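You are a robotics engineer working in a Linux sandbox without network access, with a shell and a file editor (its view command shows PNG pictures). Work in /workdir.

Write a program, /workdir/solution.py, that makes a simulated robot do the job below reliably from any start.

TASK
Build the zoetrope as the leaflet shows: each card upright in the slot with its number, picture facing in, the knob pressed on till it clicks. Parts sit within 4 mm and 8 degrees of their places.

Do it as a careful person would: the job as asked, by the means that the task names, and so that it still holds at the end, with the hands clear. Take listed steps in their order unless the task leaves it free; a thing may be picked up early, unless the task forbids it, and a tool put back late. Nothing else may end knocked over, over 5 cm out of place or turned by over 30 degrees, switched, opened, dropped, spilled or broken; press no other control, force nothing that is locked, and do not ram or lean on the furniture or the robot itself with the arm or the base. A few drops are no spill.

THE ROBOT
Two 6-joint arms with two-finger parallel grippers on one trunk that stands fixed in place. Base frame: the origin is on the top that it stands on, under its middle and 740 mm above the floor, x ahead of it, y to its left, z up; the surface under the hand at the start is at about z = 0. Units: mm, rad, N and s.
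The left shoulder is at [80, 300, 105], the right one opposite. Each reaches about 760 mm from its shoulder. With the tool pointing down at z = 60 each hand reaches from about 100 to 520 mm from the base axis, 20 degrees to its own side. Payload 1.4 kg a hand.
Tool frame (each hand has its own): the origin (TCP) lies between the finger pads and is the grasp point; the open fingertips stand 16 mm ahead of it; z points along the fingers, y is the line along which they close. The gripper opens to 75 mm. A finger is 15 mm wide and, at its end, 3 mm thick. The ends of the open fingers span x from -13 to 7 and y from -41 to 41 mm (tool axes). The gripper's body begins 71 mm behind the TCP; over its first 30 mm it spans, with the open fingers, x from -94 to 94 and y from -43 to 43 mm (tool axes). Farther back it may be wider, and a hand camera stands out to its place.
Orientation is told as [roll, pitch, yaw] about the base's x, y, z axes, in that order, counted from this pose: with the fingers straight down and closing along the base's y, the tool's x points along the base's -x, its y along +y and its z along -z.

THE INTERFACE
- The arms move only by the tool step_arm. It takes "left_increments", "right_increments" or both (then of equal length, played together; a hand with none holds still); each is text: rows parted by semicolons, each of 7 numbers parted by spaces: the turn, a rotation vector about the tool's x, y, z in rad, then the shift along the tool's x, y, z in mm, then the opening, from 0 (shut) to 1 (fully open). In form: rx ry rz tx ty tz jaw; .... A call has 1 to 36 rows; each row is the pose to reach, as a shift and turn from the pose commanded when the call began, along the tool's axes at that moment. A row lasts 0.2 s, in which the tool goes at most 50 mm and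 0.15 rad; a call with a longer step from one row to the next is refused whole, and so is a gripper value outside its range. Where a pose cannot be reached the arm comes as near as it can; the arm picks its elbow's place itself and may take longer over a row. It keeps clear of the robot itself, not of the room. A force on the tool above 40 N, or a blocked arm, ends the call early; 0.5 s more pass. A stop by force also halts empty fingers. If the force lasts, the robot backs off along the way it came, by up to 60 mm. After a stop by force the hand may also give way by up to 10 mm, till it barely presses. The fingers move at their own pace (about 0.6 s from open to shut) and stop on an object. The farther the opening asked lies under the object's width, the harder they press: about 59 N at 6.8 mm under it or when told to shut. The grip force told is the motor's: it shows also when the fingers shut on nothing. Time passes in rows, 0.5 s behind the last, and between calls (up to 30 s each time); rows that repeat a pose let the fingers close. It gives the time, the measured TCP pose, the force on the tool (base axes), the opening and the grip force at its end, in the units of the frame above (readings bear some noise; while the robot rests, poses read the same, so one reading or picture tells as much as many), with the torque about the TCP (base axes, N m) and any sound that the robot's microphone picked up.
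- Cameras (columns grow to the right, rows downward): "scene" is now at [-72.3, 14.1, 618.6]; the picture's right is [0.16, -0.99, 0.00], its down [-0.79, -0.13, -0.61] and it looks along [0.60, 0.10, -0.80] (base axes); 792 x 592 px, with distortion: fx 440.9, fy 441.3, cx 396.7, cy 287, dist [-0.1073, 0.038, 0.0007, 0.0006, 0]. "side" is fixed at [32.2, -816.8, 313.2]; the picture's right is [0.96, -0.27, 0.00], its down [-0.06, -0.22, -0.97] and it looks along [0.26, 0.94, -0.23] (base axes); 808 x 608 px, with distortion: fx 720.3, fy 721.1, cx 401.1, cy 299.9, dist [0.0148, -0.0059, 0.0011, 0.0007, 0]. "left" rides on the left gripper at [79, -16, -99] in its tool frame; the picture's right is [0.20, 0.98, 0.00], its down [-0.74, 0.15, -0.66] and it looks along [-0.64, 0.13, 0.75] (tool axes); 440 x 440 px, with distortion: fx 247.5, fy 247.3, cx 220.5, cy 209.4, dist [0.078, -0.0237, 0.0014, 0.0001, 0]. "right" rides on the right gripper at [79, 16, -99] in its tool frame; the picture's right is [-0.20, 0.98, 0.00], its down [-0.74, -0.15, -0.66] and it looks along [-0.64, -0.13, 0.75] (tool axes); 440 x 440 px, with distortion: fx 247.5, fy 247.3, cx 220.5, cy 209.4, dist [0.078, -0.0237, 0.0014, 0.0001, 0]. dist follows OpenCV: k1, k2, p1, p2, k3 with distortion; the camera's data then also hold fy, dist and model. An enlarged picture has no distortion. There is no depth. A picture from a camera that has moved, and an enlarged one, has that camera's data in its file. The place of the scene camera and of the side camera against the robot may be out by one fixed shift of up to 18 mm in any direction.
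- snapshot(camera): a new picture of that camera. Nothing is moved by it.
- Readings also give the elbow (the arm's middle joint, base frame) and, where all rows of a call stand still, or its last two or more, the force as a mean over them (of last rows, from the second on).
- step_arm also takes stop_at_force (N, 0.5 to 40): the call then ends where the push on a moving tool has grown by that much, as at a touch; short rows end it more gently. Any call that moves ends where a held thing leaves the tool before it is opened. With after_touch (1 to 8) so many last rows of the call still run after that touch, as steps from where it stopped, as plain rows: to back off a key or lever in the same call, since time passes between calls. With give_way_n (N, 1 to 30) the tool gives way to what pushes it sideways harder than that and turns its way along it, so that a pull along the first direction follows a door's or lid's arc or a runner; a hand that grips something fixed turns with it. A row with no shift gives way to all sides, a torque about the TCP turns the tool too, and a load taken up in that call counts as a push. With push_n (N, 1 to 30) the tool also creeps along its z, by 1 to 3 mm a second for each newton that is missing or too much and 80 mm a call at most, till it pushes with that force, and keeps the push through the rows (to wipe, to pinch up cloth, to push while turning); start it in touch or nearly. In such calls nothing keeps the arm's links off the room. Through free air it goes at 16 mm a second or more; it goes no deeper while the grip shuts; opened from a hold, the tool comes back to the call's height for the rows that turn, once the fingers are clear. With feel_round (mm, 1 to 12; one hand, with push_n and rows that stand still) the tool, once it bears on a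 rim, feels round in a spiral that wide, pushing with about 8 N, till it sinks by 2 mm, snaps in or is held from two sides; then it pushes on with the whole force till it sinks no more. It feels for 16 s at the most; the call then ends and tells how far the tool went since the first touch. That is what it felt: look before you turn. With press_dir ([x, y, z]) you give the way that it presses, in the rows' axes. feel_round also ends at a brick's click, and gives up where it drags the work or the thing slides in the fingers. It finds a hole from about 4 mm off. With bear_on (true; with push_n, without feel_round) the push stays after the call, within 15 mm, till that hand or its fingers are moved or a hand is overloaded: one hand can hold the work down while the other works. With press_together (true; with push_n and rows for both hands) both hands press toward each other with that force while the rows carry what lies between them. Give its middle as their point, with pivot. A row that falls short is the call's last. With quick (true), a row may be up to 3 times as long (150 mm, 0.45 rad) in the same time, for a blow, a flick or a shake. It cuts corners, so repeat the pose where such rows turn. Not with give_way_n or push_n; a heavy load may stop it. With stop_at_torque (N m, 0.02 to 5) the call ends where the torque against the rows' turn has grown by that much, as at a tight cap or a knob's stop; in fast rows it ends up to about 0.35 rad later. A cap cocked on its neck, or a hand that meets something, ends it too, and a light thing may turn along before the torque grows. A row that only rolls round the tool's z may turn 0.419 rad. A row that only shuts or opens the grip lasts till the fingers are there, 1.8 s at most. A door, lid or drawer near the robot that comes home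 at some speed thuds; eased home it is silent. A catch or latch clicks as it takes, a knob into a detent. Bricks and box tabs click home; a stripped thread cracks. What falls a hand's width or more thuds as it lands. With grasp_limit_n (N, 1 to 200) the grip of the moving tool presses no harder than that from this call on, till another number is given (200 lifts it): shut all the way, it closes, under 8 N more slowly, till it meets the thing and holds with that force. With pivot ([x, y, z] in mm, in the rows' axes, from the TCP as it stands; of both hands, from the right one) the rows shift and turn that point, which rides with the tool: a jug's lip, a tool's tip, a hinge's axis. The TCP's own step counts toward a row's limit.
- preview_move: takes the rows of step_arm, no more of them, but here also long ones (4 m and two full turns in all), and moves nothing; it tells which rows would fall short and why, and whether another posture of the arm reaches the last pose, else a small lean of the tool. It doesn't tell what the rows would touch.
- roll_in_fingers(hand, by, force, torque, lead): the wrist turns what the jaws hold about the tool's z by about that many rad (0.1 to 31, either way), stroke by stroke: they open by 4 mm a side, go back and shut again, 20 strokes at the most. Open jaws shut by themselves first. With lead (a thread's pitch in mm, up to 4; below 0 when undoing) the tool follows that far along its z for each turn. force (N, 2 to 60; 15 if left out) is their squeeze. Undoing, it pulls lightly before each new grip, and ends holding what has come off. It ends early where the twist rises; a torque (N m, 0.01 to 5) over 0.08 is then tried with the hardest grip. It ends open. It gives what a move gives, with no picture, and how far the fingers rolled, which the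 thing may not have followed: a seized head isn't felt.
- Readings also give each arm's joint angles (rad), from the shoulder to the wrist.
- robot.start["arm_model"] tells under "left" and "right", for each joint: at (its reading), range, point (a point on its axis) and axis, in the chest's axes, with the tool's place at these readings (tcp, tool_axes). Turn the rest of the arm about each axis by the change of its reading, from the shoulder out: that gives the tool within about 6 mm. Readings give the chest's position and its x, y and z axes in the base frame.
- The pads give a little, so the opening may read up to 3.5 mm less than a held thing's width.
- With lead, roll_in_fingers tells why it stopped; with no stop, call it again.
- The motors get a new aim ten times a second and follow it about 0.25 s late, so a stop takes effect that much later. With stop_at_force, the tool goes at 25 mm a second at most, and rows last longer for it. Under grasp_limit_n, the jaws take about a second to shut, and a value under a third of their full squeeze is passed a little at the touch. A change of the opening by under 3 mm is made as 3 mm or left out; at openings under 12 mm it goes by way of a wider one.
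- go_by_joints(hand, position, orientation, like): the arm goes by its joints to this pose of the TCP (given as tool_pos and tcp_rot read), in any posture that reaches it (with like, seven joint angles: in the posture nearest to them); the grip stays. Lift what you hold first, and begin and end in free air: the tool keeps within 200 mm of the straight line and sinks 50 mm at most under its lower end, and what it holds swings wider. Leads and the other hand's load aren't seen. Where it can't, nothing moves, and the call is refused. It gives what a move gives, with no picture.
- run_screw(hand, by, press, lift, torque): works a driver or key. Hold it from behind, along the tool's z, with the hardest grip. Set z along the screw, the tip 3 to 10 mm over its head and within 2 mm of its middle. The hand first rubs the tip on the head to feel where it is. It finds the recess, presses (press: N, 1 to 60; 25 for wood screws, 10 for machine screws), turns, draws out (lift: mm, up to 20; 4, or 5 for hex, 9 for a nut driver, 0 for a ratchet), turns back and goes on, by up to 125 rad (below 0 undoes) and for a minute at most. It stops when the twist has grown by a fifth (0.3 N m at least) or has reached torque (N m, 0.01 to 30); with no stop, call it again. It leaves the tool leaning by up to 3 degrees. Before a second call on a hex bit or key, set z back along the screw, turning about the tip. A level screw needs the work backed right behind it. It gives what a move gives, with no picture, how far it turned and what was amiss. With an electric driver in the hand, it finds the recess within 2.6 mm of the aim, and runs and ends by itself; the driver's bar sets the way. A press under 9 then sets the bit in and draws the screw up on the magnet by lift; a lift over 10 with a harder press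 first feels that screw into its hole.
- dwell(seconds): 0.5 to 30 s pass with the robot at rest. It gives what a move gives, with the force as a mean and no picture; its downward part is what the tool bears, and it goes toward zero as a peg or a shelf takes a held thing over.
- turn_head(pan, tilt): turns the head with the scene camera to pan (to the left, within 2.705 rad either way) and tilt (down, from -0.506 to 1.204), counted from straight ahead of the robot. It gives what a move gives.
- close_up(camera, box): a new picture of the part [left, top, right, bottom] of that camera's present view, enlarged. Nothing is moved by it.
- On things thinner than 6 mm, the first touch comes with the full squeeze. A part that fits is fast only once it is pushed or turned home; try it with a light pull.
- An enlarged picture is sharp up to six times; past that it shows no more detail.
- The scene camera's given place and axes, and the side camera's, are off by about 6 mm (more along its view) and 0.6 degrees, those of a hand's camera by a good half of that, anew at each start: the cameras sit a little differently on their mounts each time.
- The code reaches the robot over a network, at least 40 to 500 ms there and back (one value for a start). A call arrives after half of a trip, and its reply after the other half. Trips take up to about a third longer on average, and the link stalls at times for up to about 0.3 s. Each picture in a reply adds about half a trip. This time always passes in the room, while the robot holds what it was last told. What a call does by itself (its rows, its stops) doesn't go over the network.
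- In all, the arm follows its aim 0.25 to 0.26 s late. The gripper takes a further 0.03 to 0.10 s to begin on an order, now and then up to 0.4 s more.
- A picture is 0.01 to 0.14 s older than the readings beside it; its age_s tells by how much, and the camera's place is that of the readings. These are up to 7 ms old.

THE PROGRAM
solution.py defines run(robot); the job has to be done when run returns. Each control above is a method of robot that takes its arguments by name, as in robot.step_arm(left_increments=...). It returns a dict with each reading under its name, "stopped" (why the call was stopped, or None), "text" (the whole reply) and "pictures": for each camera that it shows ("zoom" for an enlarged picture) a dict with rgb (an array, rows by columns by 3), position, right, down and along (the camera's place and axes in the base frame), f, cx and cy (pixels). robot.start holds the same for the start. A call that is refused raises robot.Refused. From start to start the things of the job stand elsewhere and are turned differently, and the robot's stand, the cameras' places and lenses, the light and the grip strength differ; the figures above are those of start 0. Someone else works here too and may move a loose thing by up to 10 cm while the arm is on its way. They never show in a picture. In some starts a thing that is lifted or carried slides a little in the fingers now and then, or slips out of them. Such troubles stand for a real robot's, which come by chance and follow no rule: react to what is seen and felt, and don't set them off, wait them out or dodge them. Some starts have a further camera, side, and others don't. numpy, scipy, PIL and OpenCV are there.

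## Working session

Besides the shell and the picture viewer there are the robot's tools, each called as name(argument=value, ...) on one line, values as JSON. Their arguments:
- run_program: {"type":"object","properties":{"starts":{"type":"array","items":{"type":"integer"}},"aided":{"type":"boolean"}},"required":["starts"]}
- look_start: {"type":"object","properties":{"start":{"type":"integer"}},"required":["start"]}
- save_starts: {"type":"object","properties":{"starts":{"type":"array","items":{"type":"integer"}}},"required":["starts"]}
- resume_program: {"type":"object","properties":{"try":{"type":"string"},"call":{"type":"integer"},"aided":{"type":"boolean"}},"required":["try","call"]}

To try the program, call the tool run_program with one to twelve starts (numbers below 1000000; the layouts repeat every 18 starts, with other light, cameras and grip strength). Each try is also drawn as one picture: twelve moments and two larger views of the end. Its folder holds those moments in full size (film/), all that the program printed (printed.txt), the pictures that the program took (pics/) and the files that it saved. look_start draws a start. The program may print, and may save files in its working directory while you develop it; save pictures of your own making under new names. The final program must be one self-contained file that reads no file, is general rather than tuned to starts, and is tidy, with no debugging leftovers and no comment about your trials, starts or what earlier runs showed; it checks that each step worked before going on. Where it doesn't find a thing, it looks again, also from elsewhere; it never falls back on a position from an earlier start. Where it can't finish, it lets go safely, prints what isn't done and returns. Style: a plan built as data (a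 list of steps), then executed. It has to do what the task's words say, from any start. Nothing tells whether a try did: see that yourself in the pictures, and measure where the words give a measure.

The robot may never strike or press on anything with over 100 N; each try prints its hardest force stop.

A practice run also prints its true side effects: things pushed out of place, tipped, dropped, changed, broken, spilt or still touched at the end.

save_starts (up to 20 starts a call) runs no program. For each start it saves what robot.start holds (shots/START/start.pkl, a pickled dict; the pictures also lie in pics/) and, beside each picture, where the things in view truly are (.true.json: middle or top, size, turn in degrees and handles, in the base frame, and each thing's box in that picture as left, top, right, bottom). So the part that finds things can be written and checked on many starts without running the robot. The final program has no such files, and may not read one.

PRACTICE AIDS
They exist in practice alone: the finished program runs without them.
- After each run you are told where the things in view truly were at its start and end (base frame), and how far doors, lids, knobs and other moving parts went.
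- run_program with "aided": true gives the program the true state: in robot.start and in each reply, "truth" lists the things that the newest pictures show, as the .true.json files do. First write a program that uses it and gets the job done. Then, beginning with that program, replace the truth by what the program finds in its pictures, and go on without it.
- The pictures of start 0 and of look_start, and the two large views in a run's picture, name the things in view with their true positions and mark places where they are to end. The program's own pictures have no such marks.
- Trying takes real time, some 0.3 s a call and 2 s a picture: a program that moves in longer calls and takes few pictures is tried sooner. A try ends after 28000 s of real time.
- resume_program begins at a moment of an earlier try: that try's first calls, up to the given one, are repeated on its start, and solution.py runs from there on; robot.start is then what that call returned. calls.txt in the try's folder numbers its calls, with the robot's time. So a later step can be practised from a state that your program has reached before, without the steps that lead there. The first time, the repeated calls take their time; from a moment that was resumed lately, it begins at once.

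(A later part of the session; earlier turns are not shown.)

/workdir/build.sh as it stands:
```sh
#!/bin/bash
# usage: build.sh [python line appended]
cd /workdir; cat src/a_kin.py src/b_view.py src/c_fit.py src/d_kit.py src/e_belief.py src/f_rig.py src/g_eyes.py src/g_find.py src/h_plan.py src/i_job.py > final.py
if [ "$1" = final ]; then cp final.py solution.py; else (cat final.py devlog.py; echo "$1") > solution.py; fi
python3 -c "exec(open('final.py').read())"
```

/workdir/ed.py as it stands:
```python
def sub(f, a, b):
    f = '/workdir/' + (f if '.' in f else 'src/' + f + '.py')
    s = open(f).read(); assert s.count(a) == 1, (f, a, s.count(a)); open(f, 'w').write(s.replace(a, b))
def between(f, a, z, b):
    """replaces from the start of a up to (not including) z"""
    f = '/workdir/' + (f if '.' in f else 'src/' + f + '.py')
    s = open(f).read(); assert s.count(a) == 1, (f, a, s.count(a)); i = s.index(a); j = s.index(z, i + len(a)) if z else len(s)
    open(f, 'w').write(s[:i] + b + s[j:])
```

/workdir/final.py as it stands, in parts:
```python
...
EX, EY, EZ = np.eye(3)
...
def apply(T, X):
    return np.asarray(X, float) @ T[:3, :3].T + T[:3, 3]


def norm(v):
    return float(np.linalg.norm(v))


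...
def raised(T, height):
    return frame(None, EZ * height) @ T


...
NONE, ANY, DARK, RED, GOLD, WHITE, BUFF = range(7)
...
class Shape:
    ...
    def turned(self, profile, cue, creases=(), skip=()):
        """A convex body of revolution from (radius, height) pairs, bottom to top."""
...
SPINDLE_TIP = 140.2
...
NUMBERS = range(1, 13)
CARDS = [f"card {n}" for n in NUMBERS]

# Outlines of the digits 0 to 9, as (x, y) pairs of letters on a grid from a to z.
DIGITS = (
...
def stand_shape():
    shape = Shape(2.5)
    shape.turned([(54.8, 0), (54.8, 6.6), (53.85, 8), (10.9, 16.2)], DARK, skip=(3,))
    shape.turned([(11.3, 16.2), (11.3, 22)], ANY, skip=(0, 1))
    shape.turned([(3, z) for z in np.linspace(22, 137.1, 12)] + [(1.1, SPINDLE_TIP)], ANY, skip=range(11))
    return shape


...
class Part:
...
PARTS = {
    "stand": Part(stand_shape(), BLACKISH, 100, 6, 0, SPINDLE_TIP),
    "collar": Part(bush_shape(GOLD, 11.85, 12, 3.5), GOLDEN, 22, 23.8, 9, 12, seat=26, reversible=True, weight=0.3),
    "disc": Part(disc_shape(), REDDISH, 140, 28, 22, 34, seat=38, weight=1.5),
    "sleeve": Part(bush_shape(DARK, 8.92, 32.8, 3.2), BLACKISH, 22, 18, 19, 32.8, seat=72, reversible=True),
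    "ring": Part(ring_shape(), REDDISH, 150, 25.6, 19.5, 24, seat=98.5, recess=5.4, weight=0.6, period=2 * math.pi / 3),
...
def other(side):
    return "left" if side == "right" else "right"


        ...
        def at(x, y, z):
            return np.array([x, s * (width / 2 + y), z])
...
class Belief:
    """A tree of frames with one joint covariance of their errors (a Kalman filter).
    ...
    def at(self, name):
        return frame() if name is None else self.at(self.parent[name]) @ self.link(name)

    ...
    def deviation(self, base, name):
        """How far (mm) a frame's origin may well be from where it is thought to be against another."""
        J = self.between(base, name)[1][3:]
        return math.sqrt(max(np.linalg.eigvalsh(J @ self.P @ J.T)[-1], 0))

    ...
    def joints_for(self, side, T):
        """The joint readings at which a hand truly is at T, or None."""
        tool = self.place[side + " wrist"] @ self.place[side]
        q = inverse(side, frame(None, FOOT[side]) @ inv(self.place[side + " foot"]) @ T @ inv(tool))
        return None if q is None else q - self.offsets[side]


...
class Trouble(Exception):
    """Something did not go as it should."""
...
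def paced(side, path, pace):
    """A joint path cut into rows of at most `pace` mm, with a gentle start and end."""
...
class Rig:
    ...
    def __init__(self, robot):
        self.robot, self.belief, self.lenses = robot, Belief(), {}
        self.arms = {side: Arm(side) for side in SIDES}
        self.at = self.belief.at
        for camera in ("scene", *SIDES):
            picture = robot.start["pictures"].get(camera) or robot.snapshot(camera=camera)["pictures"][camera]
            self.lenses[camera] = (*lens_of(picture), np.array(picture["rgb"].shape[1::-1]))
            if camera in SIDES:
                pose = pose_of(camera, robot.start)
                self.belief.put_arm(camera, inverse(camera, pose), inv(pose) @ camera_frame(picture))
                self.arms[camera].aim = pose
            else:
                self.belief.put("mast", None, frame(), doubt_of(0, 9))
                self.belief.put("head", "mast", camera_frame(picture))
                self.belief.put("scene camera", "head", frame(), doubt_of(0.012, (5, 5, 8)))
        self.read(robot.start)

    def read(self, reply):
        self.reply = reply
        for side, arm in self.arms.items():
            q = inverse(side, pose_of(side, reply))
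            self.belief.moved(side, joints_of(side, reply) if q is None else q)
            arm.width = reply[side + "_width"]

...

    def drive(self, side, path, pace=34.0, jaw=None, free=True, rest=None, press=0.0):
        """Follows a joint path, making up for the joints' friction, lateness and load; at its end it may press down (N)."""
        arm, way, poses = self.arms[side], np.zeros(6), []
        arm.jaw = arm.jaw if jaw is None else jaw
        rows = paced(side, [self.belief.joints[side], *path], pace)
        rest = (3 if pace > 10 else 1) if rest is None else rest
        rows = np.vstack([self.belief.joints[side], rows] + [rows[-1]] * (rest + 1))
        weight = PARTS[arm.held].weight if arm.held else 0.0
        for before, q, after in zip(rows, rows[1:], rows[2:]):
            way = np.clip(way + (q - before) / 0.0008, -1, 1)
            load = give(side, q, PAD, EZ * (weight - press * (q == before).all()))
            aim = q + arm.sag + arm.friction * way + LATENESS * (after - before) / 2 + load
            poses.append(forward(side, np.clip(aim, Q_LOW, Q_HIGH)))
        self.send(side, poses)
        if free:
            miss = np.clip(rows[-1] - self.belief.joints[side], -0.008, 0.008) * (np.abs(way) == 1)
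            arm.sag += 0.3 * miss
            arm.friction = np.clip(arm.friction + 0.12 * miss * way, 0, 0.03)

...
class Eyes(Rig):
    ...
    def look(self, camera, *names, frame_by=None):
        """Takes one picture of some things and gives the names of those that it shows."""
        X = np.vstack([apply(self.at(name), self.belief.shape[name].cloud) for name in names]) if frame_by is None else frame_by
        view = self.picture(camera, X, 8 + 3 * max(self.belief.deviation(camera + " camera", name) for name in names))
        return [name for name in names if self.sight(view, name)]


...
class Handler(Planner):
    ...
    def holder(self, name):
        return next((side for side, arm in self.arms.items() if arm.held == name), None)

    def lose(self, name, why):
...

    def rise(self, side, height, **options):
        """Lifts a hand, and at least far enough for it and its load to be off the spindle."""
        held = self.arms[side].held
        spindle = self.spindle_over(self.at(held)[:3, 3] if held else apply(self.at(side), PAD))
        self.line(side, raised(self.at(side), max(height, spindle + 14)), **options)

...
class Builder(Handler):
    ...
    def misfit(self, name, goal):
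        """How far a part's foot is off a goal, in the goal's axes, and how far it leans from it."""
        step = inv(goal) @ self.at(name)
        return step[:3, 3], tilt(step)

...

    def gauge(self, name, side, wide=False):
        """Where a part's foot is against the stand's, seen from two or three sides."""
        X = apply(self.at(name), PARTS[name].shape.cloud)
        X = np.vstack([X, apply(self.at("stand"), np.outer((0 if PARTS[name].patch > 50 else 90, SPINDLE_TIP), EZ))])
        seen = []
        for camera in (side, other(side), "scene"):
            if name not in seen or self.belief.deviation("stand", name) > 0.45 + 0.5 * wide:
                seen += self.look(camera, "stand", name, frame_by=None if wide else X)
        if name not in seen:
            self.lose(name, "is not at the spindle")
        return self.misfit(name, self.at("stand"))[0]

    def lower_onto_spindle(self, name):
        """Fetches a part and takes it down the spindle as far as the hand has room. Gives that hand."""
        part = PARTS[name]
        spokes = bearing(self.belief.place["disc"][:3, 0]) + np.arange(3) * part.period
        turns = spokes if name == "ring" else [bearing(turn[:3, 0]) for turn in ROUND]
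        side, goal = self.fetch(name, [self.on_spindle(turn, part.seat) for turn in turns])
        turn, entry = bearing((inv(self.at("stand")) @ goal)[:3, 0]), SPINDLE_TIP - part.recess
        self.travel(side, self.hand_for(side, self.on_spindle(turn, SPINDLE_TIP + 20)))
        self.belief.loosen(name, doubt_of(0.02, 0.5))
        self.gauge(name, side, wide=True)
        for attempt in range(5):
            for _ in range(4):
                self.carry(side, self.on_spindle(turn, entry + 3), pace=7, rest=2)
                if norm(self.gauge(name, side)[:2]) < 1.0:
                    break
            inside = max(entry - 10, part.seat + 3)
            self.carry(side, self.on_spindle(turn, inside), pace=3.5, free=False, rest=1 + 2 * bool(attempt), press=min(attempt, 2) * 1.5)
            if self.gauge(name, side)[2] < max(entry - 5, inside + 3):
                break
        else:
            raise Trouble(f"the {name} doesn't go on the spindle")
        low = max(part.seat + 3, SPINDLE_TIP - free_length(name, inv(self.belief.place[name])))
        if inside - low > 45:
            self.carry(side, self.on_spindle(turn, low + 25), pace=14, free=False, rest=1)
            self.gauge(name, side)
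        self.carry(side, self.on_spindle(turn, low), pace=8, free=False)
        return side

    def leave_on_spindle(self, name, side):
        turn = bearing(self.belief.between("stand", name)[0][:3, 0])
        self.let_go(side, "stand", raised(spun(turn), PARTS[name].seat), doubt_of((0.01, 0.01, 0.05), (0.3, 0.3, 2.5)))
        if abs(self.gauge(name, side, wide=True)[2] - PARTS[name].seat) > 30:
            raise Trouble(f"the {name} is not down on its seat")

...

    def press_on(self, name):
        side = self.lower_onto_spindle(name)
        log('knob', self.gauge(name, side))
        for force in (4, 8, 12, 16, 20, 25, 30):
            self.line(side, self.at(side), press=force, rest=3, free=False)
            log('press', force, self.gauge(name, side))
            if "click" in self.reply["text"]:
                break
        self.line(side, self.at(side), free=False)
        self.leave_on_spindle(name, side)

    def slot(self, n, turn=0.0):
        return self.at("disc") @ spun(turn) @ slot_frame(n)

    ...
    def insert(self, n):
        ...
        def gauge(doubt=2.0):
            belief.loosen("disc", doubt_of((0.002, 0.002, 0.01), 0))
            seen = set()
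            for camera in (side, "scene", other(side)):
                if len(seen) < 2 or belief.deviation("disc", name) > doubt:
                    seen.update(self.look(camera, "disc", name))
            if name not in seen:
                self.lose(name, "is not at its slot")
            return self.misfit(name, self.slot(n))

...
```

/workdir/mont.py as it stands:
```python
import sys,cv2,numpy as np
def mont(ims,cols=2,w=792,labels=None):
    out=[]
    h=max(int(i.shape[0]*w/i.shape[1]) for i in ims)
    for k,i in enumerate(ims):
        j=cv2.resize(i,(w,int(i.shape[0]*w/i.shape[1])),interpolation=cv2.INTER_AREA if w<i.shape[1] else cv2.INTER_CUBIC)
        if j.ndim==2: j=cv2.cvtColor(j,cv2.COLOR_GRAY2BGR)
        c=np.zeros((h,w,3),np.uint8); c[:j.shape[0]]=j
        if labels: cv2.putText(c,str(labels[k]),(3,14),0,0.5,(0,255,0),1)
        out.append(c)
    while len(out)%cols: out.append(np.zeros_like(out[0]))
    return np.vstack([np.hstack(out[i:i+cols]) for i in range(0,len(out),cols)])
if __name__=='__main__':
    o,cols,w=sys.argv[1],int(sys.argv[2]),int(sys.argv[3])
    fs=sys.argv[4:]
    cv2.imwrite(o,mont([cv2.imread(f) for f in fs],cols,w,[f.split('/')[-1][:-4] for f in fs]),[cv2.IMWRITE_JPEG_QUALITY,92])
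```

```bash
cd /workdir; cut -c1-200 runs/012_start0/log.txt | head -90;  python3 mont.py v/m.png 5 320 $(ls runs/012_start0/dbg/*.jpg | head -25)
```

```text
298 PICK knob left cost 5.3 lean 35 at [252.5  87.2   9.9] q [-0.8 -0.3  2.5  0.3  0.   0.1] to [357.2  31.3 140.2] [-0.7  0.1  1.6  0.8 -0.1  0. ]
299  drive left by [-106.2   56.7  -98.1] short [ 0.8 -0.6  1.3] dq [-0.6 -4.5  1.7 -6.2  2.8  3.2] F [0.4, 0.0, 1.6] w 40.8 2.8s
300   see left knob score 0.83 n 128 sur 0.9 step [-1.3 -1.5 -0.8] [ 0.2 -0.5 -0. ] 0.02s
301  drive left by [ -1.5  -3.2 -34. ] short [ 0.6 -0.8  0.7] dq [-1.9 -0.  -1.  -3.   2.4 -1.2] F [1.2, 0.0, 2.8] w 40.8 1.5s
302   see left knob score 0.83 n 132 sur 0.6 step [-0.  -0.4  0. ] [ 0.1 -0.5 -0. ] 0.01s
303  grip left 0 -> 23.6 35.3
304  drive left by [ 0.3  0.5 30. ] short [-0.1  0.7  0.3] dq [-1.7 -4.2  2.1  0.6  5.3  1.2] F [0.5, -0.7, -1.9] w 23.6 2.2s
305   see left knob score 0.84 n 97 sur 4.6 step [1.9 1.3 0. ] [-0.2 -0.  -0.2] 0.02s
305  in hand [ 1.  -0.9  1.4] r[-0.5 -0.5 -0.6]
306  drive left by [104.9 -54.1 130.1] short [-1.3  1.  -1.2] dq [-0.  -3.2  6.7  0.8 -0.9 -0.9] F [-2.4, 2.0, -1.2] w 23.6 4.8s
307   see left stand nothing
307   see left knob score 0.66 n 97 sur 0.5 step [ 0.9 -0.8 -0.5] [-0.2 -0.1 -0. ] 0.02s
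307   see+ left knob score 0.66 n 97 sur 0.1 step [ 1.  -0.9 -0.5] [-0.3 -0.2  0. ] 0.07s
308   see right stand score 0.64 n 77 sur 0.4 step [0.3 0.1 0.3] [ 0.1 -0.  -0. ] 0.05s
308   see right knob score 0.90 n 90 sur 1.1 step [ 1.1  1.5 -0.6] [ 1.  -0.3  0. ] 0.03s
309   see scene stand nothing
309   see scene knob score 0.84 n 41 sur 0.6 step [-0.7 -1.1  0.3] [-0.   0.1 -0. ] 0.04s
309  rel knob [  1.2  -1.7 161.2] r[ 0.4 -0.5  0. ] 0.52
310  drive left by [ -1.1   1.7 -18. ] short [ 0.6 -0.6  0.9] dq [ 0.1 -0.2 -1.4 -2.8 -1.4 -2.4] F [2.0, -3.3, 1.0] w 23.6 2.5s
311   see left stand nothing
311   see left knob score 0.75 n 97 sur 0.4 step [ 0.3 -0.2 -0.1] [-0.4  0.   0. ] 0.02s
312   see right stand nothing
312   see right knob score 0.88 n 90 sur 1.2 step [-0.2 -0.1 -0.7] [ 0.6 -0.  -0. ] 0.03s
313   see scene stand nothing
313   see scene knob score 0.73 n 39 sur 0.2 step [ 0.4  0.  -0.2] [0.1 0.1 0. ] 0.05s
313  rel knob [ -0.7   0.6 141.7] r[ 0.3  0.2 -0. ] 0.49
314  drive left by [ 0.5 -0.6 -8.2] short [-0.  0.  0.] dq [ 0.3 -2.8  4.2 -4.4 -1.3 -2.9] F [3.6, -2.7, 2.8] w 23.6 3.7s
315   see left stand nothing
315   see left knob score 0.75 n 97 sur 0.3 step [ 0.2 -0.1 -0.1] [-0.3  0.1 -0. ] 0.02s
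316   see right stand nothing
316   see right knob score 0.90 n 85 sur 0.3 step [ 0.1  0.2 -0.3] [0.2 0.1 0. ] 0.02s
317   see scene stand nothing
317   see scene knob score 0.58 n 35 sur 2.1 step [ 0.8 -0.3 -0.7] [-0.9 -0.  -0. ] 0.05s
317  rel knob [ -0.1  -0.1 133.4] r[-0.2  0.2  0. ] 0.49
318  drive left by [-0.   0.1  0.1] short [0.2 0.1 0. ] dq [-0.3 -0.7  1.  -1.6  0.9 -3. ] F [1.7, -1.6, 1.7] w 23.6 4.9s
319   see left stand nothing
319   see left knob score 0.75 n 97 sur 0.1 step [ 0.1 -0.1 -0. ] [-0.2  0.   0. ] 0.02s
320   see right stand nothing
320   see right knob score 0.91 n 84 sur 0.4 step [ 0.3  0.5 -0.1] [ 0.3  0.1 -0. ] 0.04s
321   see scene stand nothing
321   see scene knob score 0.59 n 35 sur 2.2 step [ 0.7 -0.2 -0.6] [-0.9 -0.  -0. ] 0.05s
321  rel knob [ -0.3  -0.1 133.5] r[-0.2  0.2  0. ] 0.44
321 knob [ -0.3  -0.1 133.5]
322 TEXT heard: snap ['stopped', 'text', 'heard', 'pictures']
322  drive left by [ 0. -0. -0.] short [0.3 0.3 4.8] dq [ 0.2 -7.8 -6.1  2.8  2.4  1.2] F [-3.2, 1.1, 10.4] w 23.6 5.0s
323   see left stand nothing
323   see left knob score 0.78 n 69 sur 0.1 step [ 0.1 -0.1 -0.1] [-0.1 -0.   0. ] 0.03s
324   see right stand nothing
324   see right knob nothing
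325   see scene stand nothing
325   see scene knob nothing
325  rel knob [ -0.8  -0.1 128.7] r[ 0.2  0.7 -0. ] 0.52
325 press 4 [ -0.8  -0.1 128.7]
326  drive left by [ 0. -0. -0.] short [ 1.6 -0.7  8.7] dq [  1.3 -10.3 -14.4   2.7   0.    0.1] F [-4.2, 2.1, 26.3] w 23.6 7.9s
327   see left stand nothing
327   see left knob score 0.77 n 59 sur 0.9 step [-0.2  0.2  0.2] [ 0.3  0.3 -0. ] 0.02s
328   see right stand nothing
328   see right knob score 0.36 n 40 sur 2.2 step [0.1 0.8 0.4] [ 0.2 -0.1 -0. ] 0.06s
329   see scene stand nothing
329   see scene knob score 0.04 n 45 sur 0.4 step [ 0.3 -0.3 -0.4] [-0.1 -0.   0. ] 0.04s
329  rel knob [ -3.    1.6 120.6] r[ 1.   1.7 -0. ] 0.60
329 press 8 [ -3.    1.6 120.6]
330 STOPPED stopped in row 6 (left hand): the force on the tool passed its limit at 44 N (the readings are from after the stop); the commanded pose is now the measured one
330 TEXT stops so far: 1, the hardest at 44 N | stopped in row 6 (left hand): the force on the tool passed its limit at 44 N (the readings are from after the stop); the commanded pose is now the measu
330 PRINT press the knob on till it clicks: the left arm stopped: stopped in row 6 (left hand): the force on the tool passed its limit at 44 N (the readings are from after the stop); the commanded pos
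331   see left knob score 0.02 n 41 sur 0.1 step [-0.3  0.2  0.2] [ 0.  0. -0.] 0.03s
331   see+ left knob score 0.78 n 54 sur 7.2 step [-1.1  1.7 13. ] [-0.6 -1.8  0. ] 0.11s
332 TEXT stops so far: 1, the hardest at 44 N ['stopped', 'text', 'stops so far', 'pictures']
332  drive left by [ 0.2  0.5 35. ] short [ 13.1 -11.   14.3] dq [  0.6 -16.   -3.2 -79.1   1.1   3.7] F [-4.3, 4.2, -15.0] w 23.6 8.4s
333 TEXT stops so far: 1, the hardest at 44 N ['stopped', 'text', 'stops so far', 'pictures']
334 TEXT stops so far: 1, the hardest at 44 N ['stopped', 'text', 'stops so far', 'pictures']
334  drive left by [ 19.1 -15.8  15. ] short [ 8.5 -8.6 12.9] dq [ -1.8 -14.1  -8.4 -51.4  -1.3   1.5] F [-0.6, -1.0, -11.7] w 23.6 6.8s
335   see left stand nothing
335   see left knob score 0.75 n 103 sur 0.9 step [ 0.2 -0.3 -0.1] [-1. -1.  0.] 0.02s
336   see right stand score 0.13 n 77 sur 1.0 step [-0.6 -0.5  0. ] [-0.   0.1  0. ] 0.04s
336   see right knob nothing
337   see scene stand nothing
337   see scene knob score 0.55 n 34 sur 1.0 step [-2.9  0.3  1.2] [-0.2  0.1 -0. ] 0.05s
337  rel knob [-10.5   9.9 146.9] r[ 1.8  2.3 -0. ] 1.76
338 TEXT stops so far: 1, the hardest at 44 N ['stopped', 'text', 'stops so far', 'pictures']
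338  drive left by [ 9.7 -9.3 -3.5] short [ 10.2 -10.    8.4] dq [  0.9  -7.6   0.5 -65.4  -7.9  -0.9] F [1.7, -2.0, 1.6] w 23.6 7.7s
339   see left stand nothing
339   see left knob score 0.82 n 104 sur 0.3 step [0.1 0.  0. ] [-0.1 -0.3 -0. ] 0.02s
340   see right stand nothing
340   see right knob nothing
341   see scene stand nothing
341   see scene knob score 0.63 n 24 sur 4.0 step [1.4 0.6 0.1] [ 0.  -0.1 -0. ] 0.04s
341  rel knob [-10.3  11.6 135.8] r[ 2.9  2.7 -0.1] 1.72
342 TEXT stops so far: 1, the hardest at 44 N ['stopped', 'text', 'stops so far', 'pictures']
342  drive left by [  9.5 -10.6   7.8] short [  9.9 -10.    7.5] dq [ -0.8  -1.7  -5.4 -57.3  -4.    2.2] F [-4.9, 4.2, -13.1] w 23.6 8.8s
```

View /workdir/v/m.png

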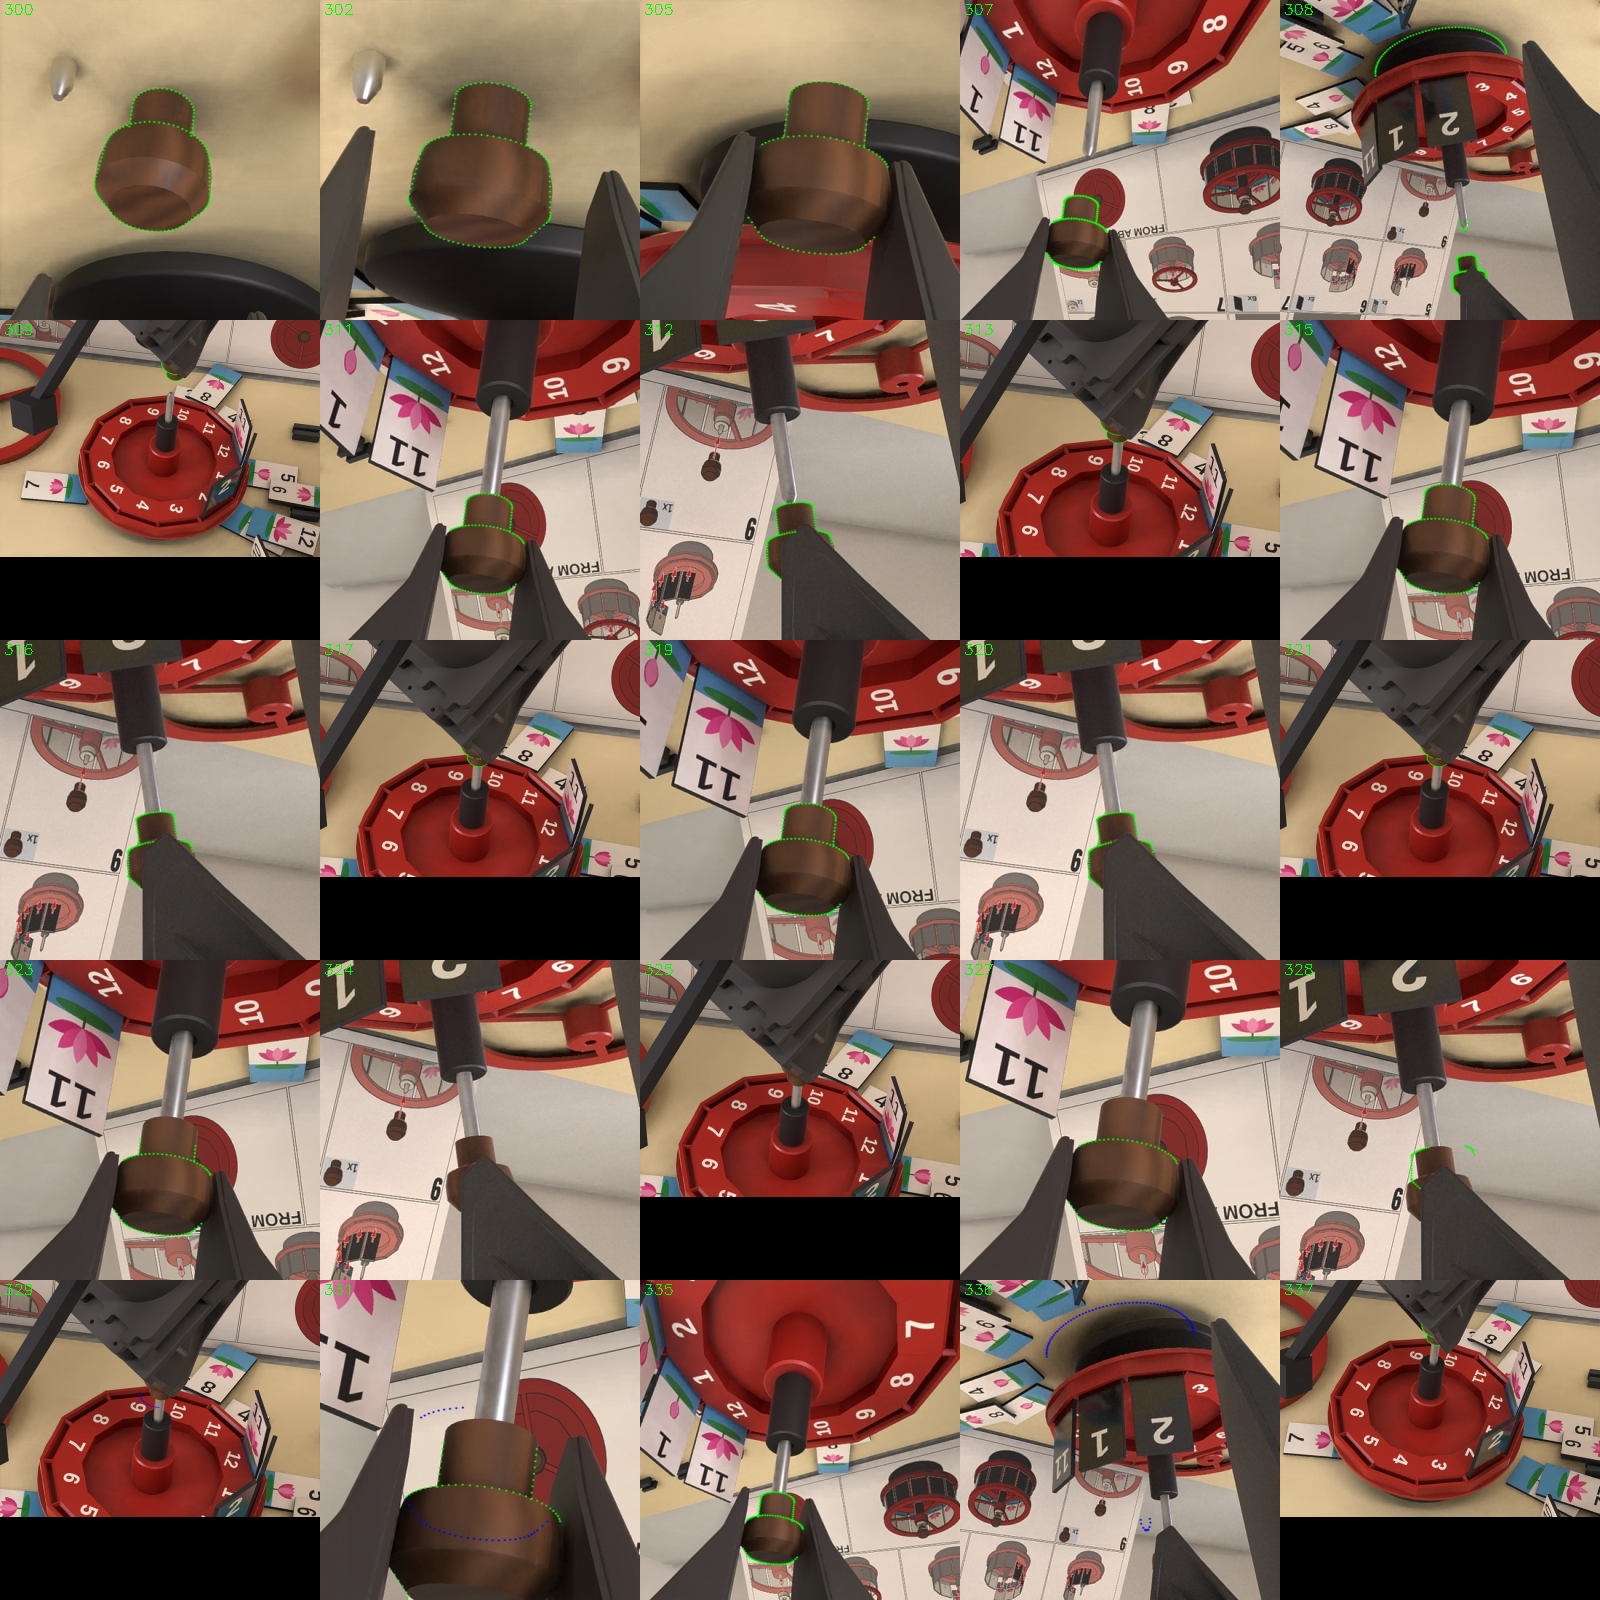

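```bash
cd /workdir && python3 - <<'EOF'
from ed import *
sub('f_rig', '''        self.robot, self.belief, self.lenses = robot, Belief(), {}''', '''        self.robot, self.belief, self.lenses, self.heard = robot, Belief(), {}, ""''')
sub('f_rig', '''        self.reply = reply
''', '''        self.reply = reply
        self.heard += str(reply.get("heard", ""))
''')
sub('d_kit', '''    shape.turned([(3, z) for z in np.linspace(22, 137.1, 12)] + [(1.1, SPINDLE_TIP)], ANY, skip=range(11))
''', '''    shape.turned([(3, z) for z in np.linspace(22, 122, 11)], ANY, skip=range(11))
    shape.pitch = 1.0
    shape.turned([(3, 122), (3, 137.1), (1.1, SPINDLE_TIP)], ANY, skip=(0,))
''')
between('i_job', '    def gauge(self, name, side, wide=False):', '    def lower_onto_spindle', '''    def gauge(self, name, side, wide=False):
        """Where a part's foot is against the stand's, seen from two or three sides."""
        X = apply(self.at(name), PARTS[name].shape.cloud)
        X = np.vstack([X, apply(self.at("stand"), np.outer((0 if PARTS[name].patch > 50 else 90, SPINDLE_TIP), EZ))])
        below, seen = STACK[:STACK.index(name)][2:], []
        for camera in (side, other(side), "scene"):
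            if name not in seen or self.belief.deviation("stand", name) > 0.45 + 0.5 * wide:
                seen += self.look(camera, "stand", *below, name, frame_by=None if wide else X)
        if name not in seen:
            self.miss(name, "is not to be seen at the spindle")
        return self.misfit(name, self.at("stand"))[0]

''')
sub('d_kit', '''CARDS = [f"card {n}" for n in NUMBERS]
''', '''CARDS = [f"card {n}" for n in NUMBERS]
STACK = ["collar", "disc", "sleeve", "ring", "washer", "knob"]
''')
sub('i_job', '''    def rise(self, side''', '''    def miss(self, name, why):
        """Gives up on a part's place, unless it is in a hand, where `recover` checks on it."""
        if self.holder(name):
            raise Trouble(f"the {name} {why}")
        self.lose(name, why)

    def rise(self, side''')
sub('i_job', '''self.lose(name, "is not at its slot")''', '''self.miss(name, "is not to be seen at its slot")''')
sub('i_job', '''PARTS[name].seat) > 30:''', '''PARTS[name].seat) > 2.5:''')
between('i_job', '    def press_on(self, name):', '    def slot(self', '''    def clicked(self):
        return "snap" in self.heard or "click" in self.heard

    def press_on(self, name):
        if self.clicked() and self.belief.parent[name] == "stand":
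            return
        self.heard = ""
        side = self.lower_onto_spindle(name)
        home = self.belief.joints_for(side, raised(self.at(side), PARTS[name].seat - self.misfit(name, self.at("stand"))[0][2]))
        with suppress(Trouble):
            for press in np.arange(2, 15, 1.5):
                if not self.clicked() and norm(self.reply[side + "_ft_force"]) < 33:
                    self.drive(side, [home], free=False, press=press, start=home)
        self.drive(side, [home], free=False, start=home)
        self.leave_on_spindle(name, side)
        if not self.clicked():
            raise Trouble(f"the {name} didn't click")

''')
sub('f_rig', '''free=True, rest=None, press=0.0):''', '''free=True, rest=None, press=0.0, start=None):''')
sub('f_rig', '''        rows = paced(side, [self.belief.joints[side], *path], pace)
''', '''        start = self.belief.joints[side] if start is None else start
        rows = paced(side, [start, *path], pace)
''')
sub('f_rig', '''np.vstack([self.belief.joints[side], rows] +''', '''np.vstack([start, rows] +''')
EOF
./build.sh "LAST=3"
```

```text
(no output)
```

run_program(starts=[1,2,4,6], aided=true)

```text
start 1: the program ran to its end; ended at 21 s after 38 calls; force stops 0; side effects: none; picture: runs/013_start1/film.png
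truly, at the start (base frame, mm): bearing collar middle [242.0, 44.0, 16.0], turned 61.0 degrees; slotted disc middle [312.0, 370.0, 27.0], turned -18.0 degrees; spacer sleeve middle [464.0, 371.0, 26.0], turned 66.0 degrees; picture card middle [260.0, -155.0, 41.0], turned -90.0 degrees; picture card middle [260.0, -227.0, 41.0], turned -90.0 degrees; picture card middle [260.0, -299.0, 41.0], turned -90.0 degrees; picture card middle [260.0, -371.0, 41.0], turned -90.0 degrees; picture card middle [355.0, -155.0, 41.0], turned -90.0 degrees; picture card middle [355.0, -227.0, 41.0], turned -90.0 degrees; picture card middle [355.0, -299.0, 41.0], turned -90.0 degrees; picture card middle [355.0, -371.0, 41.0], turned -90.0 degrees; picture card middle [450.0, -155.0, 41.0], turned -90.0 degrees; picture card middle [450.0, -227.0, 41.0], turned -90.0 degrees; picture card middle [450.0, -299.0, 41.0], turned -90.0 degrees; picture card middle [450.0, -371.0, 41.0], turned -90.0 degrees; top ring middle [435.0, 170.0, 22.0], turned -90.0 degrees
truly, at the end (base frame, mm): bearing collar middle [242.0, 44.0, 16.0], turned 61.0 degrees; slotted disc middle [312.0, 370.0, 27.0], turned -18.0 degrees; spacer sleeve middle [464.0, 371.0, 26.0], turned 66.0 degrees; picture card middle [260.0, -155.0, 41.0], turned -90.0 degrees; picture card middle [260.0, -227.0, 41.0], turned -90.0 degrees; picture card middle [260.0, -299.0, 41.0], turned -90.0 degrees; picture card middle [260.0, -371.0, 41.0], turned -90.0 degrees; picture card middle [355.0, -155.0, 41.0], turned -90.0 degrees; picture card middle [355.0, -227.0, 41.0], turned -90.0 degrees; picture card middle [355.0, -299.0, 41.0], turned -90.0 degrees; picture card middle [355.0, -371.0, 41.0], turned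 -90.0 degrees; picture card middle [450.0, -155.0, 41.0], turned -90.0 degrees; picture card middle [450.0, -227.0, 41.0], turned -90.0 degrees; picture card middle [450.0, -299.0, 41.0], turned -90.0 degrees; picture card middle [450.0, -371.0, 41.0], turned -90.0 degrees; top ring middle [435.0, 170.0, 22.0], turned -90.0 degrees

start 2: the program ran to its end; ended at 22 s after 35 calls; force stops 0; side effects: none; picture: runs/013_start2/film.png
truly, at the start (base frame, mm): bearing collar middle [109.0, 139.0, 6.0], turned 141.0 degrees; slotted disc middle [289.0, 490.0, 26.0], turned 124.0 degrees; spacer sleeve middle [457.0, 456.0, 26.0], turned -105.0 degrees; picture card middle [260.0, -55.0, 41.0], turned -90.0 degrees; picture card middle [260.0, -127.0, 41.0], turned -90.0 degrees; picture card middle [260.0, -199.0, 41.0], turned -90.0 degrees; picture card middle [260.0, -271.0, 41.0], turned -90.0 degrees; picture card middle [355.0, -55.0, 41.0], turned -90.0 degrees; picture card middle [355.0, -127.0, 41.0], turned -90.0 degrees; picture card middle [355.0, -199.0, 41.0], turned -90.0 degrees; picture card middle [355.0, -271.0, 41.0], turned -90.0 degrees; picture card middle [450.0, -55.0, 41.0], turned -90.0 degrees; picture card middle [450.0, -127.0, 41.0], turned -90.0 degrees; picture card middle [450.0, -199.0, 41.0], turned -90.0 degrees; picture card middle [450.0, -271.0, 41.0], turned -90.0 degrees; top ring middle [435.0, 270.0, 22.0], turned -90.0 degrees
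truly, at the end (base frame, mm): bearing collar middle [109.0, 139.0, 6.0], turned 141.0 degrees; slotted disc middle [289.0, 490.0, 26.0], turned 124.0 degrees; spacer sleeve middle [457.0, 456.0, 26.0], turned -105.0 degrees; picture card middle [260.0, -55.0, 41.0], turned -90.0 degrees; picture card middle [260.0, -127.0, 41.0], turned -90.0 degrees; picture card middle [260.0, -199.0, 41.0], turned -90.0 degrees; picture card middle [260.0, -271.0, 41.0], turned -90.0 degrees; picture card middle [355.0, -55.0, 41.0], turned -90.0 degrees; picture card middle [355.0, -127.0, 41.0], turned -90.0 degrees; picture card middle [355.0, -199.0, 41.0], turned -90.0 degrees; picture card middle [355.0, -271.0, 41.0], turned -90.0 degrees; picture card middle [450.0, -55.0, 41.0], turned -90.0 degrees; picture card middle [450.0, -127.0, 41.0], turned -90.0 degrees; picture card middle [450.0, -199.0, 41.0], turned -90.0 degrees; picture card middle [450.0, -271.0, 41.0], turned -90.0 degrees; top ring middle [435.0, 270.0, 22.0], turned -90.0 degrees

start 4: the program ran to its end; ended at 21 s after 37 calls; force stops 0; side effects: none; picture: runs/013_start4/film.png
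truly, at the start (base frame, mm): bearing collar middle [189.0, 160.0, 11.0], turned 60.0 degrees; slotted disc middle [232.0, 353.0, 27.0], turned 60.0 degrees; spacer sleeve middle [507.0, 365.0, 26.0], turned 132.0 degrees; picture card middle [260.0, -105.0, 41.0], turned -90.0 degrees; picture card middle [260.0, -177.0, 41.0], turned -90.0 degrees; picture card middle [260.0, -249.0, 41.0], turned -90.0 degrees; picture card middle [260.0, -321.0, 41.0], turned -90.0 degrees; picture card middle [355.0, -105.0, 41.0], turned -90.0 degrees; picture card middle [355.0, -177.0, 41.0], turned -90.0 degrees; picture card middle [355.0, -249.0, 41.0], turned -90.0 degrees; picture card middle [355.0, -321.0, 41.0], turned -90.0 degrees; picture card middle [450.0, -105.0, 41.0], turned -90.0 degrees; picture card middle [450.0, -177.0, 41.0], turned -90.0 degrees; picture card middle [450.0, -249.0, 41.0], turned -90.0 degrees; picture card middle [450.0, -321.0, 41.0], turned -90.0 degrees; top ring middle [435.0, 220.0, 22.0], turned -90.0 degrees
truly, at the end (base frame, mm): bearing collar middle [189.0, 160.0, 11.0], turned 60.0 degrees; slotted disc middle [232.0, 353.0, 27.0], turned 60.0 degrees; spacer sleeve middle [507.0, 365.0, 26.0], turned 132.0 degrees; picture card middle [260.0, -105.0, 41.0], turned -90.0 degrees; picture card middle [260.0, -177.0, 41.0], turned -90.0 degrees; picture card middle [260.0, -249.0, 41.0], turned -90.0 degrees; picture card middle [260.0, -321.0, 41.0], turned -90.0 degrees; picture card middle [355.0, -105.0, 41.0], turned -90.0 degrees; picture card middle [355.0, -177.0, 41.0], turned -90.0 degrees; picture card middle [355.0, -249.0, 41.0], turned -90.0 degrees; picture card middle [355.0, -321.0, 41.0], turned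 -90.0 degrees; picture card middle [450.0, -105.0, 41.0], turned -90.0 degrees; picture card middle [450.0, -177.0, 41.0], turned -90.0 degrees; picture card middle [450.0, -249.0, 41.0], turned -90.0 degrees; picture card middle [450.0, -321.0, 41.0], turned -90.0 degrees; top ring middle [435.0, 220.0, 22.0], turned -90.0 degrees

start 6: the program ran to its end; ended at 143 s after 171 calls; force stops 0; side effects: none; picture: runs/013_start6/film.png
truly, at the start (base frame, mm): bearing collar middle [110.0, -97.0, 6.0], turned -166.0 degrees; slotted disc middle [217.0, 152.0, 27.0], turned 130.0 degrees; spacer sleeve middle [432.0, 189.0, 26.0], turned 111.0 degrees; picture card middle [260.0, -305.0, 41.0], turned -90.0 degrees; picture card middle [260.0, -377.0, 41.0], turned -90.0 degrees; picture card middle [260.0, -449.0, 41.0], turned -90.0 degrees; picture card middle [260.0, -521.0, 41.0], turned -90.0 degrees; picture card middle [355.0, -305.0, 41.0], turned -90.0 degrees; picture card middle [355.0, -377.0, 41.0], turned -90.0 degrees; picture card middle [355.0, -449.0, 41.0], turned -90.0 degrees; picture card middle [355.0, -521.0, 41.0], turned -90.0 degrees; picture card middle [450.0, -305.0, 41.0], turned -90.0 degrees; picture card middle [450.0, -377.0, 41.0], turned -90.0 degrees; picture card middle [450.0, -449.0, 41.0], turned -90.0 degrees; picture card middle [450.0, -521.0, 41.0], turned -90.0 degrees; top ring middle [435.0, 20.0, 22.0], turned -90.0 degrees
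truly, at the end (base frame, mm): bearing collar middle [110.0, -97.0, 6.0], turned -166.0 degrees; slotted disc middle [217.0, 152.0, 27.0], turned 130.0 degrees; spacer sleeve middle [432.0, 189.0, 26.0], turned 111.0 degrees; picture card middle [260.0, -305.0, 41.0], turned -90.0 degrees; picture card middle [260.0, -377.0, 41.0], turned -90.0 degrees; picture card middle [260.0, -449.0, 41.0], turned -90.0 degrees; picture card middle [260.0, -521.0, 41.0], turned -90.0 degrees; picture card middle [355.0, -305.0, 41.0], turned -90.0 degrees; picture card middle [355.0, -377.0, 41.0], turned -90.0 degrees; picture card middle [355.0, -449.0, 41.0], turned -90.0 degrees; picture card middle [355.0, -521.0, 41.0], turned -90.0 degrees; picture card middle [450.0, -305.0, 41.0], turned -90.0 degrees; picture card middle [450.0, -377.0, 41.0], turned -90.0 degrees; picture card middle [450.0, -449.0, 41.0], turned -90.0 degrees; picture card middle [450.0, -521.0, 41.0], turned -90.0 degrees; top ring middle [435.0, 20.0, 22.0], turned -90.0 degrees
find and read the cards: the left arm can't reach
find and read the cards: the left arm can't reach
find and read the cards: the left arm can't reach
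find and read the cards: the left arm can't reach
find and read the cards: the left arm can't reach
Not done: find and read the cards; find the other parts; put the collar on the spindle; put the disc on the sp
```

```bash
cd /workdir; for d in runs/013*; do echo $d; grep -v "  see\| drive \| grip " $d/log.txt | cut -c1-150; done
```

```text
runs/013_start1
  8 SAVED 0 real 8 sim 10 cpu 1
 11 SAVED 1 real 11 sim 10 cpu 1
 25 FOUND card 3 [ 450.2 -222.7   40.8] tilt 0 yaw 0 picture card [ 0.2  4.3 -0.2] 0 -90.0
 25 FOUND card 8 [ 450.2 -295.2   40.8] tilt 0 yaw 0 picture card [ 0.2  3.8 -0.2] 0 -90.0
 25 FOUND card 11 [ 451.  -151.    40.8] tilt 0 yaw 0 picture card [ 1.   4.  -0.2] 0 -90.0
 25 FOUND card 6 [ 450.4 -368.    40.9] tilt 0 yaw 0 picture card [ 0.4  3.  -0.1] 0 -90.0
 25 FOUND card 5 [ 355.8 -223.2   40.8] tilt 0 yaw 0 picture card [ 0.8  3.8 -0.2] 0 -90.0
 25 FOUND card 1 [ 355.3 -367.9   40.9] tilt 0 yaw 0 picture card [ 0.3  3.1 -0.1] 0 -90.0
 25 FOUND card 9 [ 355.7 -295.8   40.8] tilt 0 yaw 0 picture card [ 0.7  3.2 -0.2] 0 -90.0
 25 FOUND card 12 [ 356.3 -151.2   40.8] tilt 0 yaw 0 picture card [ 1.3  3.8 -0.2] 0 -90.0
 25 FOUND card 7 [ 261.1 -151.    40.8] tilt 0 yaw 0 picture card [ 1.1  4.  -0.2] 0 -90.0
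 25 FOUND card 2 [ 260.8 -223.3   40.8] tilt 0 yaw 0 picture card [ 0.8  3.7 -0.2] 0 -90.0
 25 FOUND card 10 [ 260.5 -295.7   40.8] tilt 0 yaw 0 picture card [ 0.5  3.3 -0.2] 0 -90.0
 25 FOUND card 4 [ 260.1 -368.2   40.8] tilt 0 yaw -0 picture card [ 0.1  2.8 -0.2] 0 -90.0
 25 SAVED 2 real 24 sim 10 cpu 4
 27 FOUND disc [314.2 376.1  27.2] tilt 0 yaw -19 slotted disc [2.2 6.1 0.2] 0 -18.0
 29 FOUND ring [435.9 175.7  22. ] tilt 0 yaw -90 top ring [ 0.9  5.7 -0. ] 0 -90.0
 31 FOUND collar [241.2  50.7  15.9] tilt 0 yaw -0 bearing collar [-0.8  6.7 -0.1] 0 61.0
 32 FOUND sleeve [464.7 376.7  27.2] tilt 0 yaw 0 spacer sleeve [0.7 5.7 1.2] 0 66.0
 33 FOUND knob [208.4 149.5  25. ] tilt 0 yaw -0
 38 FOUND washer [248.6  96.2  22.7] tilt 7 yaw -61
 38 SAVED 3 real 39 sim 10 cpu 7
 38 END
runs/013_start2
  8 SAVED 0 real 9 sim 10 cpu 1
 11 SAVED 1 real 11 sim 10 cpu 1
 24 FOUND card 3 [ 451.7 -136.    40.8] tilt 0 yaw 0 picture card [ 1.7 -9.  -0.2] 0 -90.0
 24 FOUND card 6 [ 452.3 -280.7   40.8] tilt 0 yaw 0 picture card [ 2.3 -9.7 -0.2] 0 -90.0
 24 FOUND card 8 [ 452.4 -208.7   40.8] tilt 0 yaw 0 picture card [ 2.4 -9.7 -0.2] 0 -90.0
 24 FOUND card 11 [451.9 -64.1  40.8] tilt 0 yaw 0 picture card [ 1.9 -9.1 -0.2] 0 -90.0
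 24 FOUND card 5 [ 356.8 -136.7   40.8] tilt 0 yaw 0 picture card [ 1.8 -9.7 -0.2] 0 -90.0
 24 FOUND card 9 [ 357.3 -209.2   40.8] tilt 0 yaw 0 picture card [  2.3 -10.2  -0.2] 0 -90.0
 24 FOUND card 1 [ 357.4 -281.7   40.8] tilt 0 yaw 0 picture card [  2.4 -10.7  -0.2] 0 -90.0
 24 FOUND card 12 [356.6 -64.6  40.8] tilt 0 yaw 0 picture card [ 1.6 -9.6 -0.2] 0 -90.0
 24 FOUND card 2 [ 261.7 -137.2   40.8] tilt 0 yaw 0 picture card [  1.7 -10.2  -0.2] 0 -90.0
 24 FOUND card 4 [ 262.  -282.1   40.8] tilt 0 yaw 0 picture card [  2.  -11.1  -0.2] 0 -90.0
 24 FOUND card 7 [261.4 -64.8  40.8] tilt 0 yaw 0 picture card [ 1.4 -9.8 -0.2] 0 -90.0
 24 FOUND card 10 [ 261.7 -209.7   40.8] tilt 0 yaw 0 picture card [  1.7 -10.7  -0.2] 0 -90.0
 24 SAVED 2 real 23 sim 10 cpu 3
 26 FOUND disc [290.6 481.4  24.7] tilt 7 yaw 124 slotted disc [ 1.6 -8.6 -1.3] 7 124.0
 28 FOUND ring [436.7 260.   21.9] tilt 0 yaw -90 top ring [  1.7 -10.   -0.1] 0 -90.0
 32 FOUND collar [109.8 128.2   6.8] tilt 3 yaw 0 bearing collar [  0.8 -10.8   0.8] 0 141.0
 33 FOUND sleeve [459.  445.9  26.2] tilt 0 yaw -0 spacer sleeve [  2.  -10.1   0.2] 0 -105.0
 34 FOUND knob [254.4 298.8  22.3] tilt 0 yaw 0
 35 FOUND washer [550.5 318.3  35.4] tilt 81 yaw 114
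 35 SAVED 3 real 37 sim 10 cpu 6
 35 END
runs/013_start4
  8 SAVED 0 real 8 sim 10 cpu 1
 11 SAVED 1 real 11 sim 10 cpu 1
 24 FOUND card 3 [ 454.2 -172.5   41. ] tilt 0 yaw 1 picture card [ 4.2  4.5 -0. ] 0 -90.0
 24 FOUND card 6 [ 456.2 -317.3   41. ] tilt 0 yaw 1 picture card [ 6.2  3.7 -0. ] 0 -90.0
 24 FOUND card 11 [ 453.9 -100.5   41. ] tilt 0 yaw 1 picture card [ 3.9  4.5 -0. ] 0 -90.0
 24 FOUND card 8 [ 455.7 -245.3   41. ] tilt 0 yaw 1 picture card [ 5.7  3.7 -0. ] 0 -90.0
 24 FOUND card 1 [ 361.1 -318.7   41. ] tilt 0 yaw 1 picture card [ 6.1  2.3 -0. ] 0 -90.0
 24 FOUND card 5 [ 359.4 -174.2   41. ] tilt 0 yaw 1 picture card [ 4.4  2.8 -0. ] 0 -90.0
 24 FOUND card 12 [ 358.6 -101.9   41. ] tilt 0 yaw 1 picture card [ 3.6  3.1 -0. ] 0 -90.0
 24 FOUND card 9 [ 360.4 -246.6   41. ] tilt 0 yaw 1 picture card [ 5.4  2.4 -0. ] 0 -90.0
 24 FOUND card 4 [ 265.8 -320.2   41. ] tilt 0 yaw 1 picture card [ 5.8  0.8 -0. ] 0 -90.0
 24 FOUND card 7 [ 263.2 -103.    40.9] tilt 0 yaw 1 picture card [ 3.2  2.  -0.1] 0 -90.0
 24 FOUND card 10 [ 264.9 -247.7   41. ] tilt 0 yaw 1 picture card [ 4.9  1.3 -0. ] 0 -90.0
 24 FOUND card 2 [ 264.1 -175.4   40.9] tilt 0 yaw 1 picture card [ 4.1  1.6 -0.1] 0 -90.0
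 24 SAVED 2 real 23 sim 10 cpu 4
 26 FOUND disc [232.8 353.9  26.8] tilt 0 yaw 61 slotted disc [ 0.8  0.9 -0.2] 0 60.0
 28 FOUND ring [438.2 220.9  22.1] tilt 0 yaw -90 top ring [3.2 0.9 0.1] 0 -90.0
 30 FOUND collar [190.5 159.5  12.2] tilt 26 yaw 127 bearing collar [ 1.5 -0.5  1.2] 28 60.0
 31 FOUND sleeve [510.3 365.8  26.4] tilt 0 yaw -0 spacer sleeve [3.3 0.8 0.4] 0 132.0
 32 FOUND knob [162.7  82.4  12.5] tilt 0 yaw 0
 37 FOUND washer [-55.9 -37.7   9.7] tilt 93 yaw -70
 37 SAVED 3 real 39 sim 10 cpu 7
 37 END
runs/013_start6
  8 SAVED 0 real 9 sim 11 cpu 1
 13 SAVED 1 real 14 sim 14 cpu 1
 43 PRINT find and read the cards: the left arm can't reach
 75 PRINT find and read the cards: the left arm can't reach
107 PRINT find and read the cards: the left arm can't reach
139 PRINT find and read the cards: the left arm can't reach
171 PRINT find and read the cards: the left arm can't reach
171 SAVED 2 real 233 sim 143 cpu 45
171 PRINT Not done: find and read the cards; find the other parts; put the collar on the spindle; put the disc on the spindle; put the sleeve on the s
171 END
```

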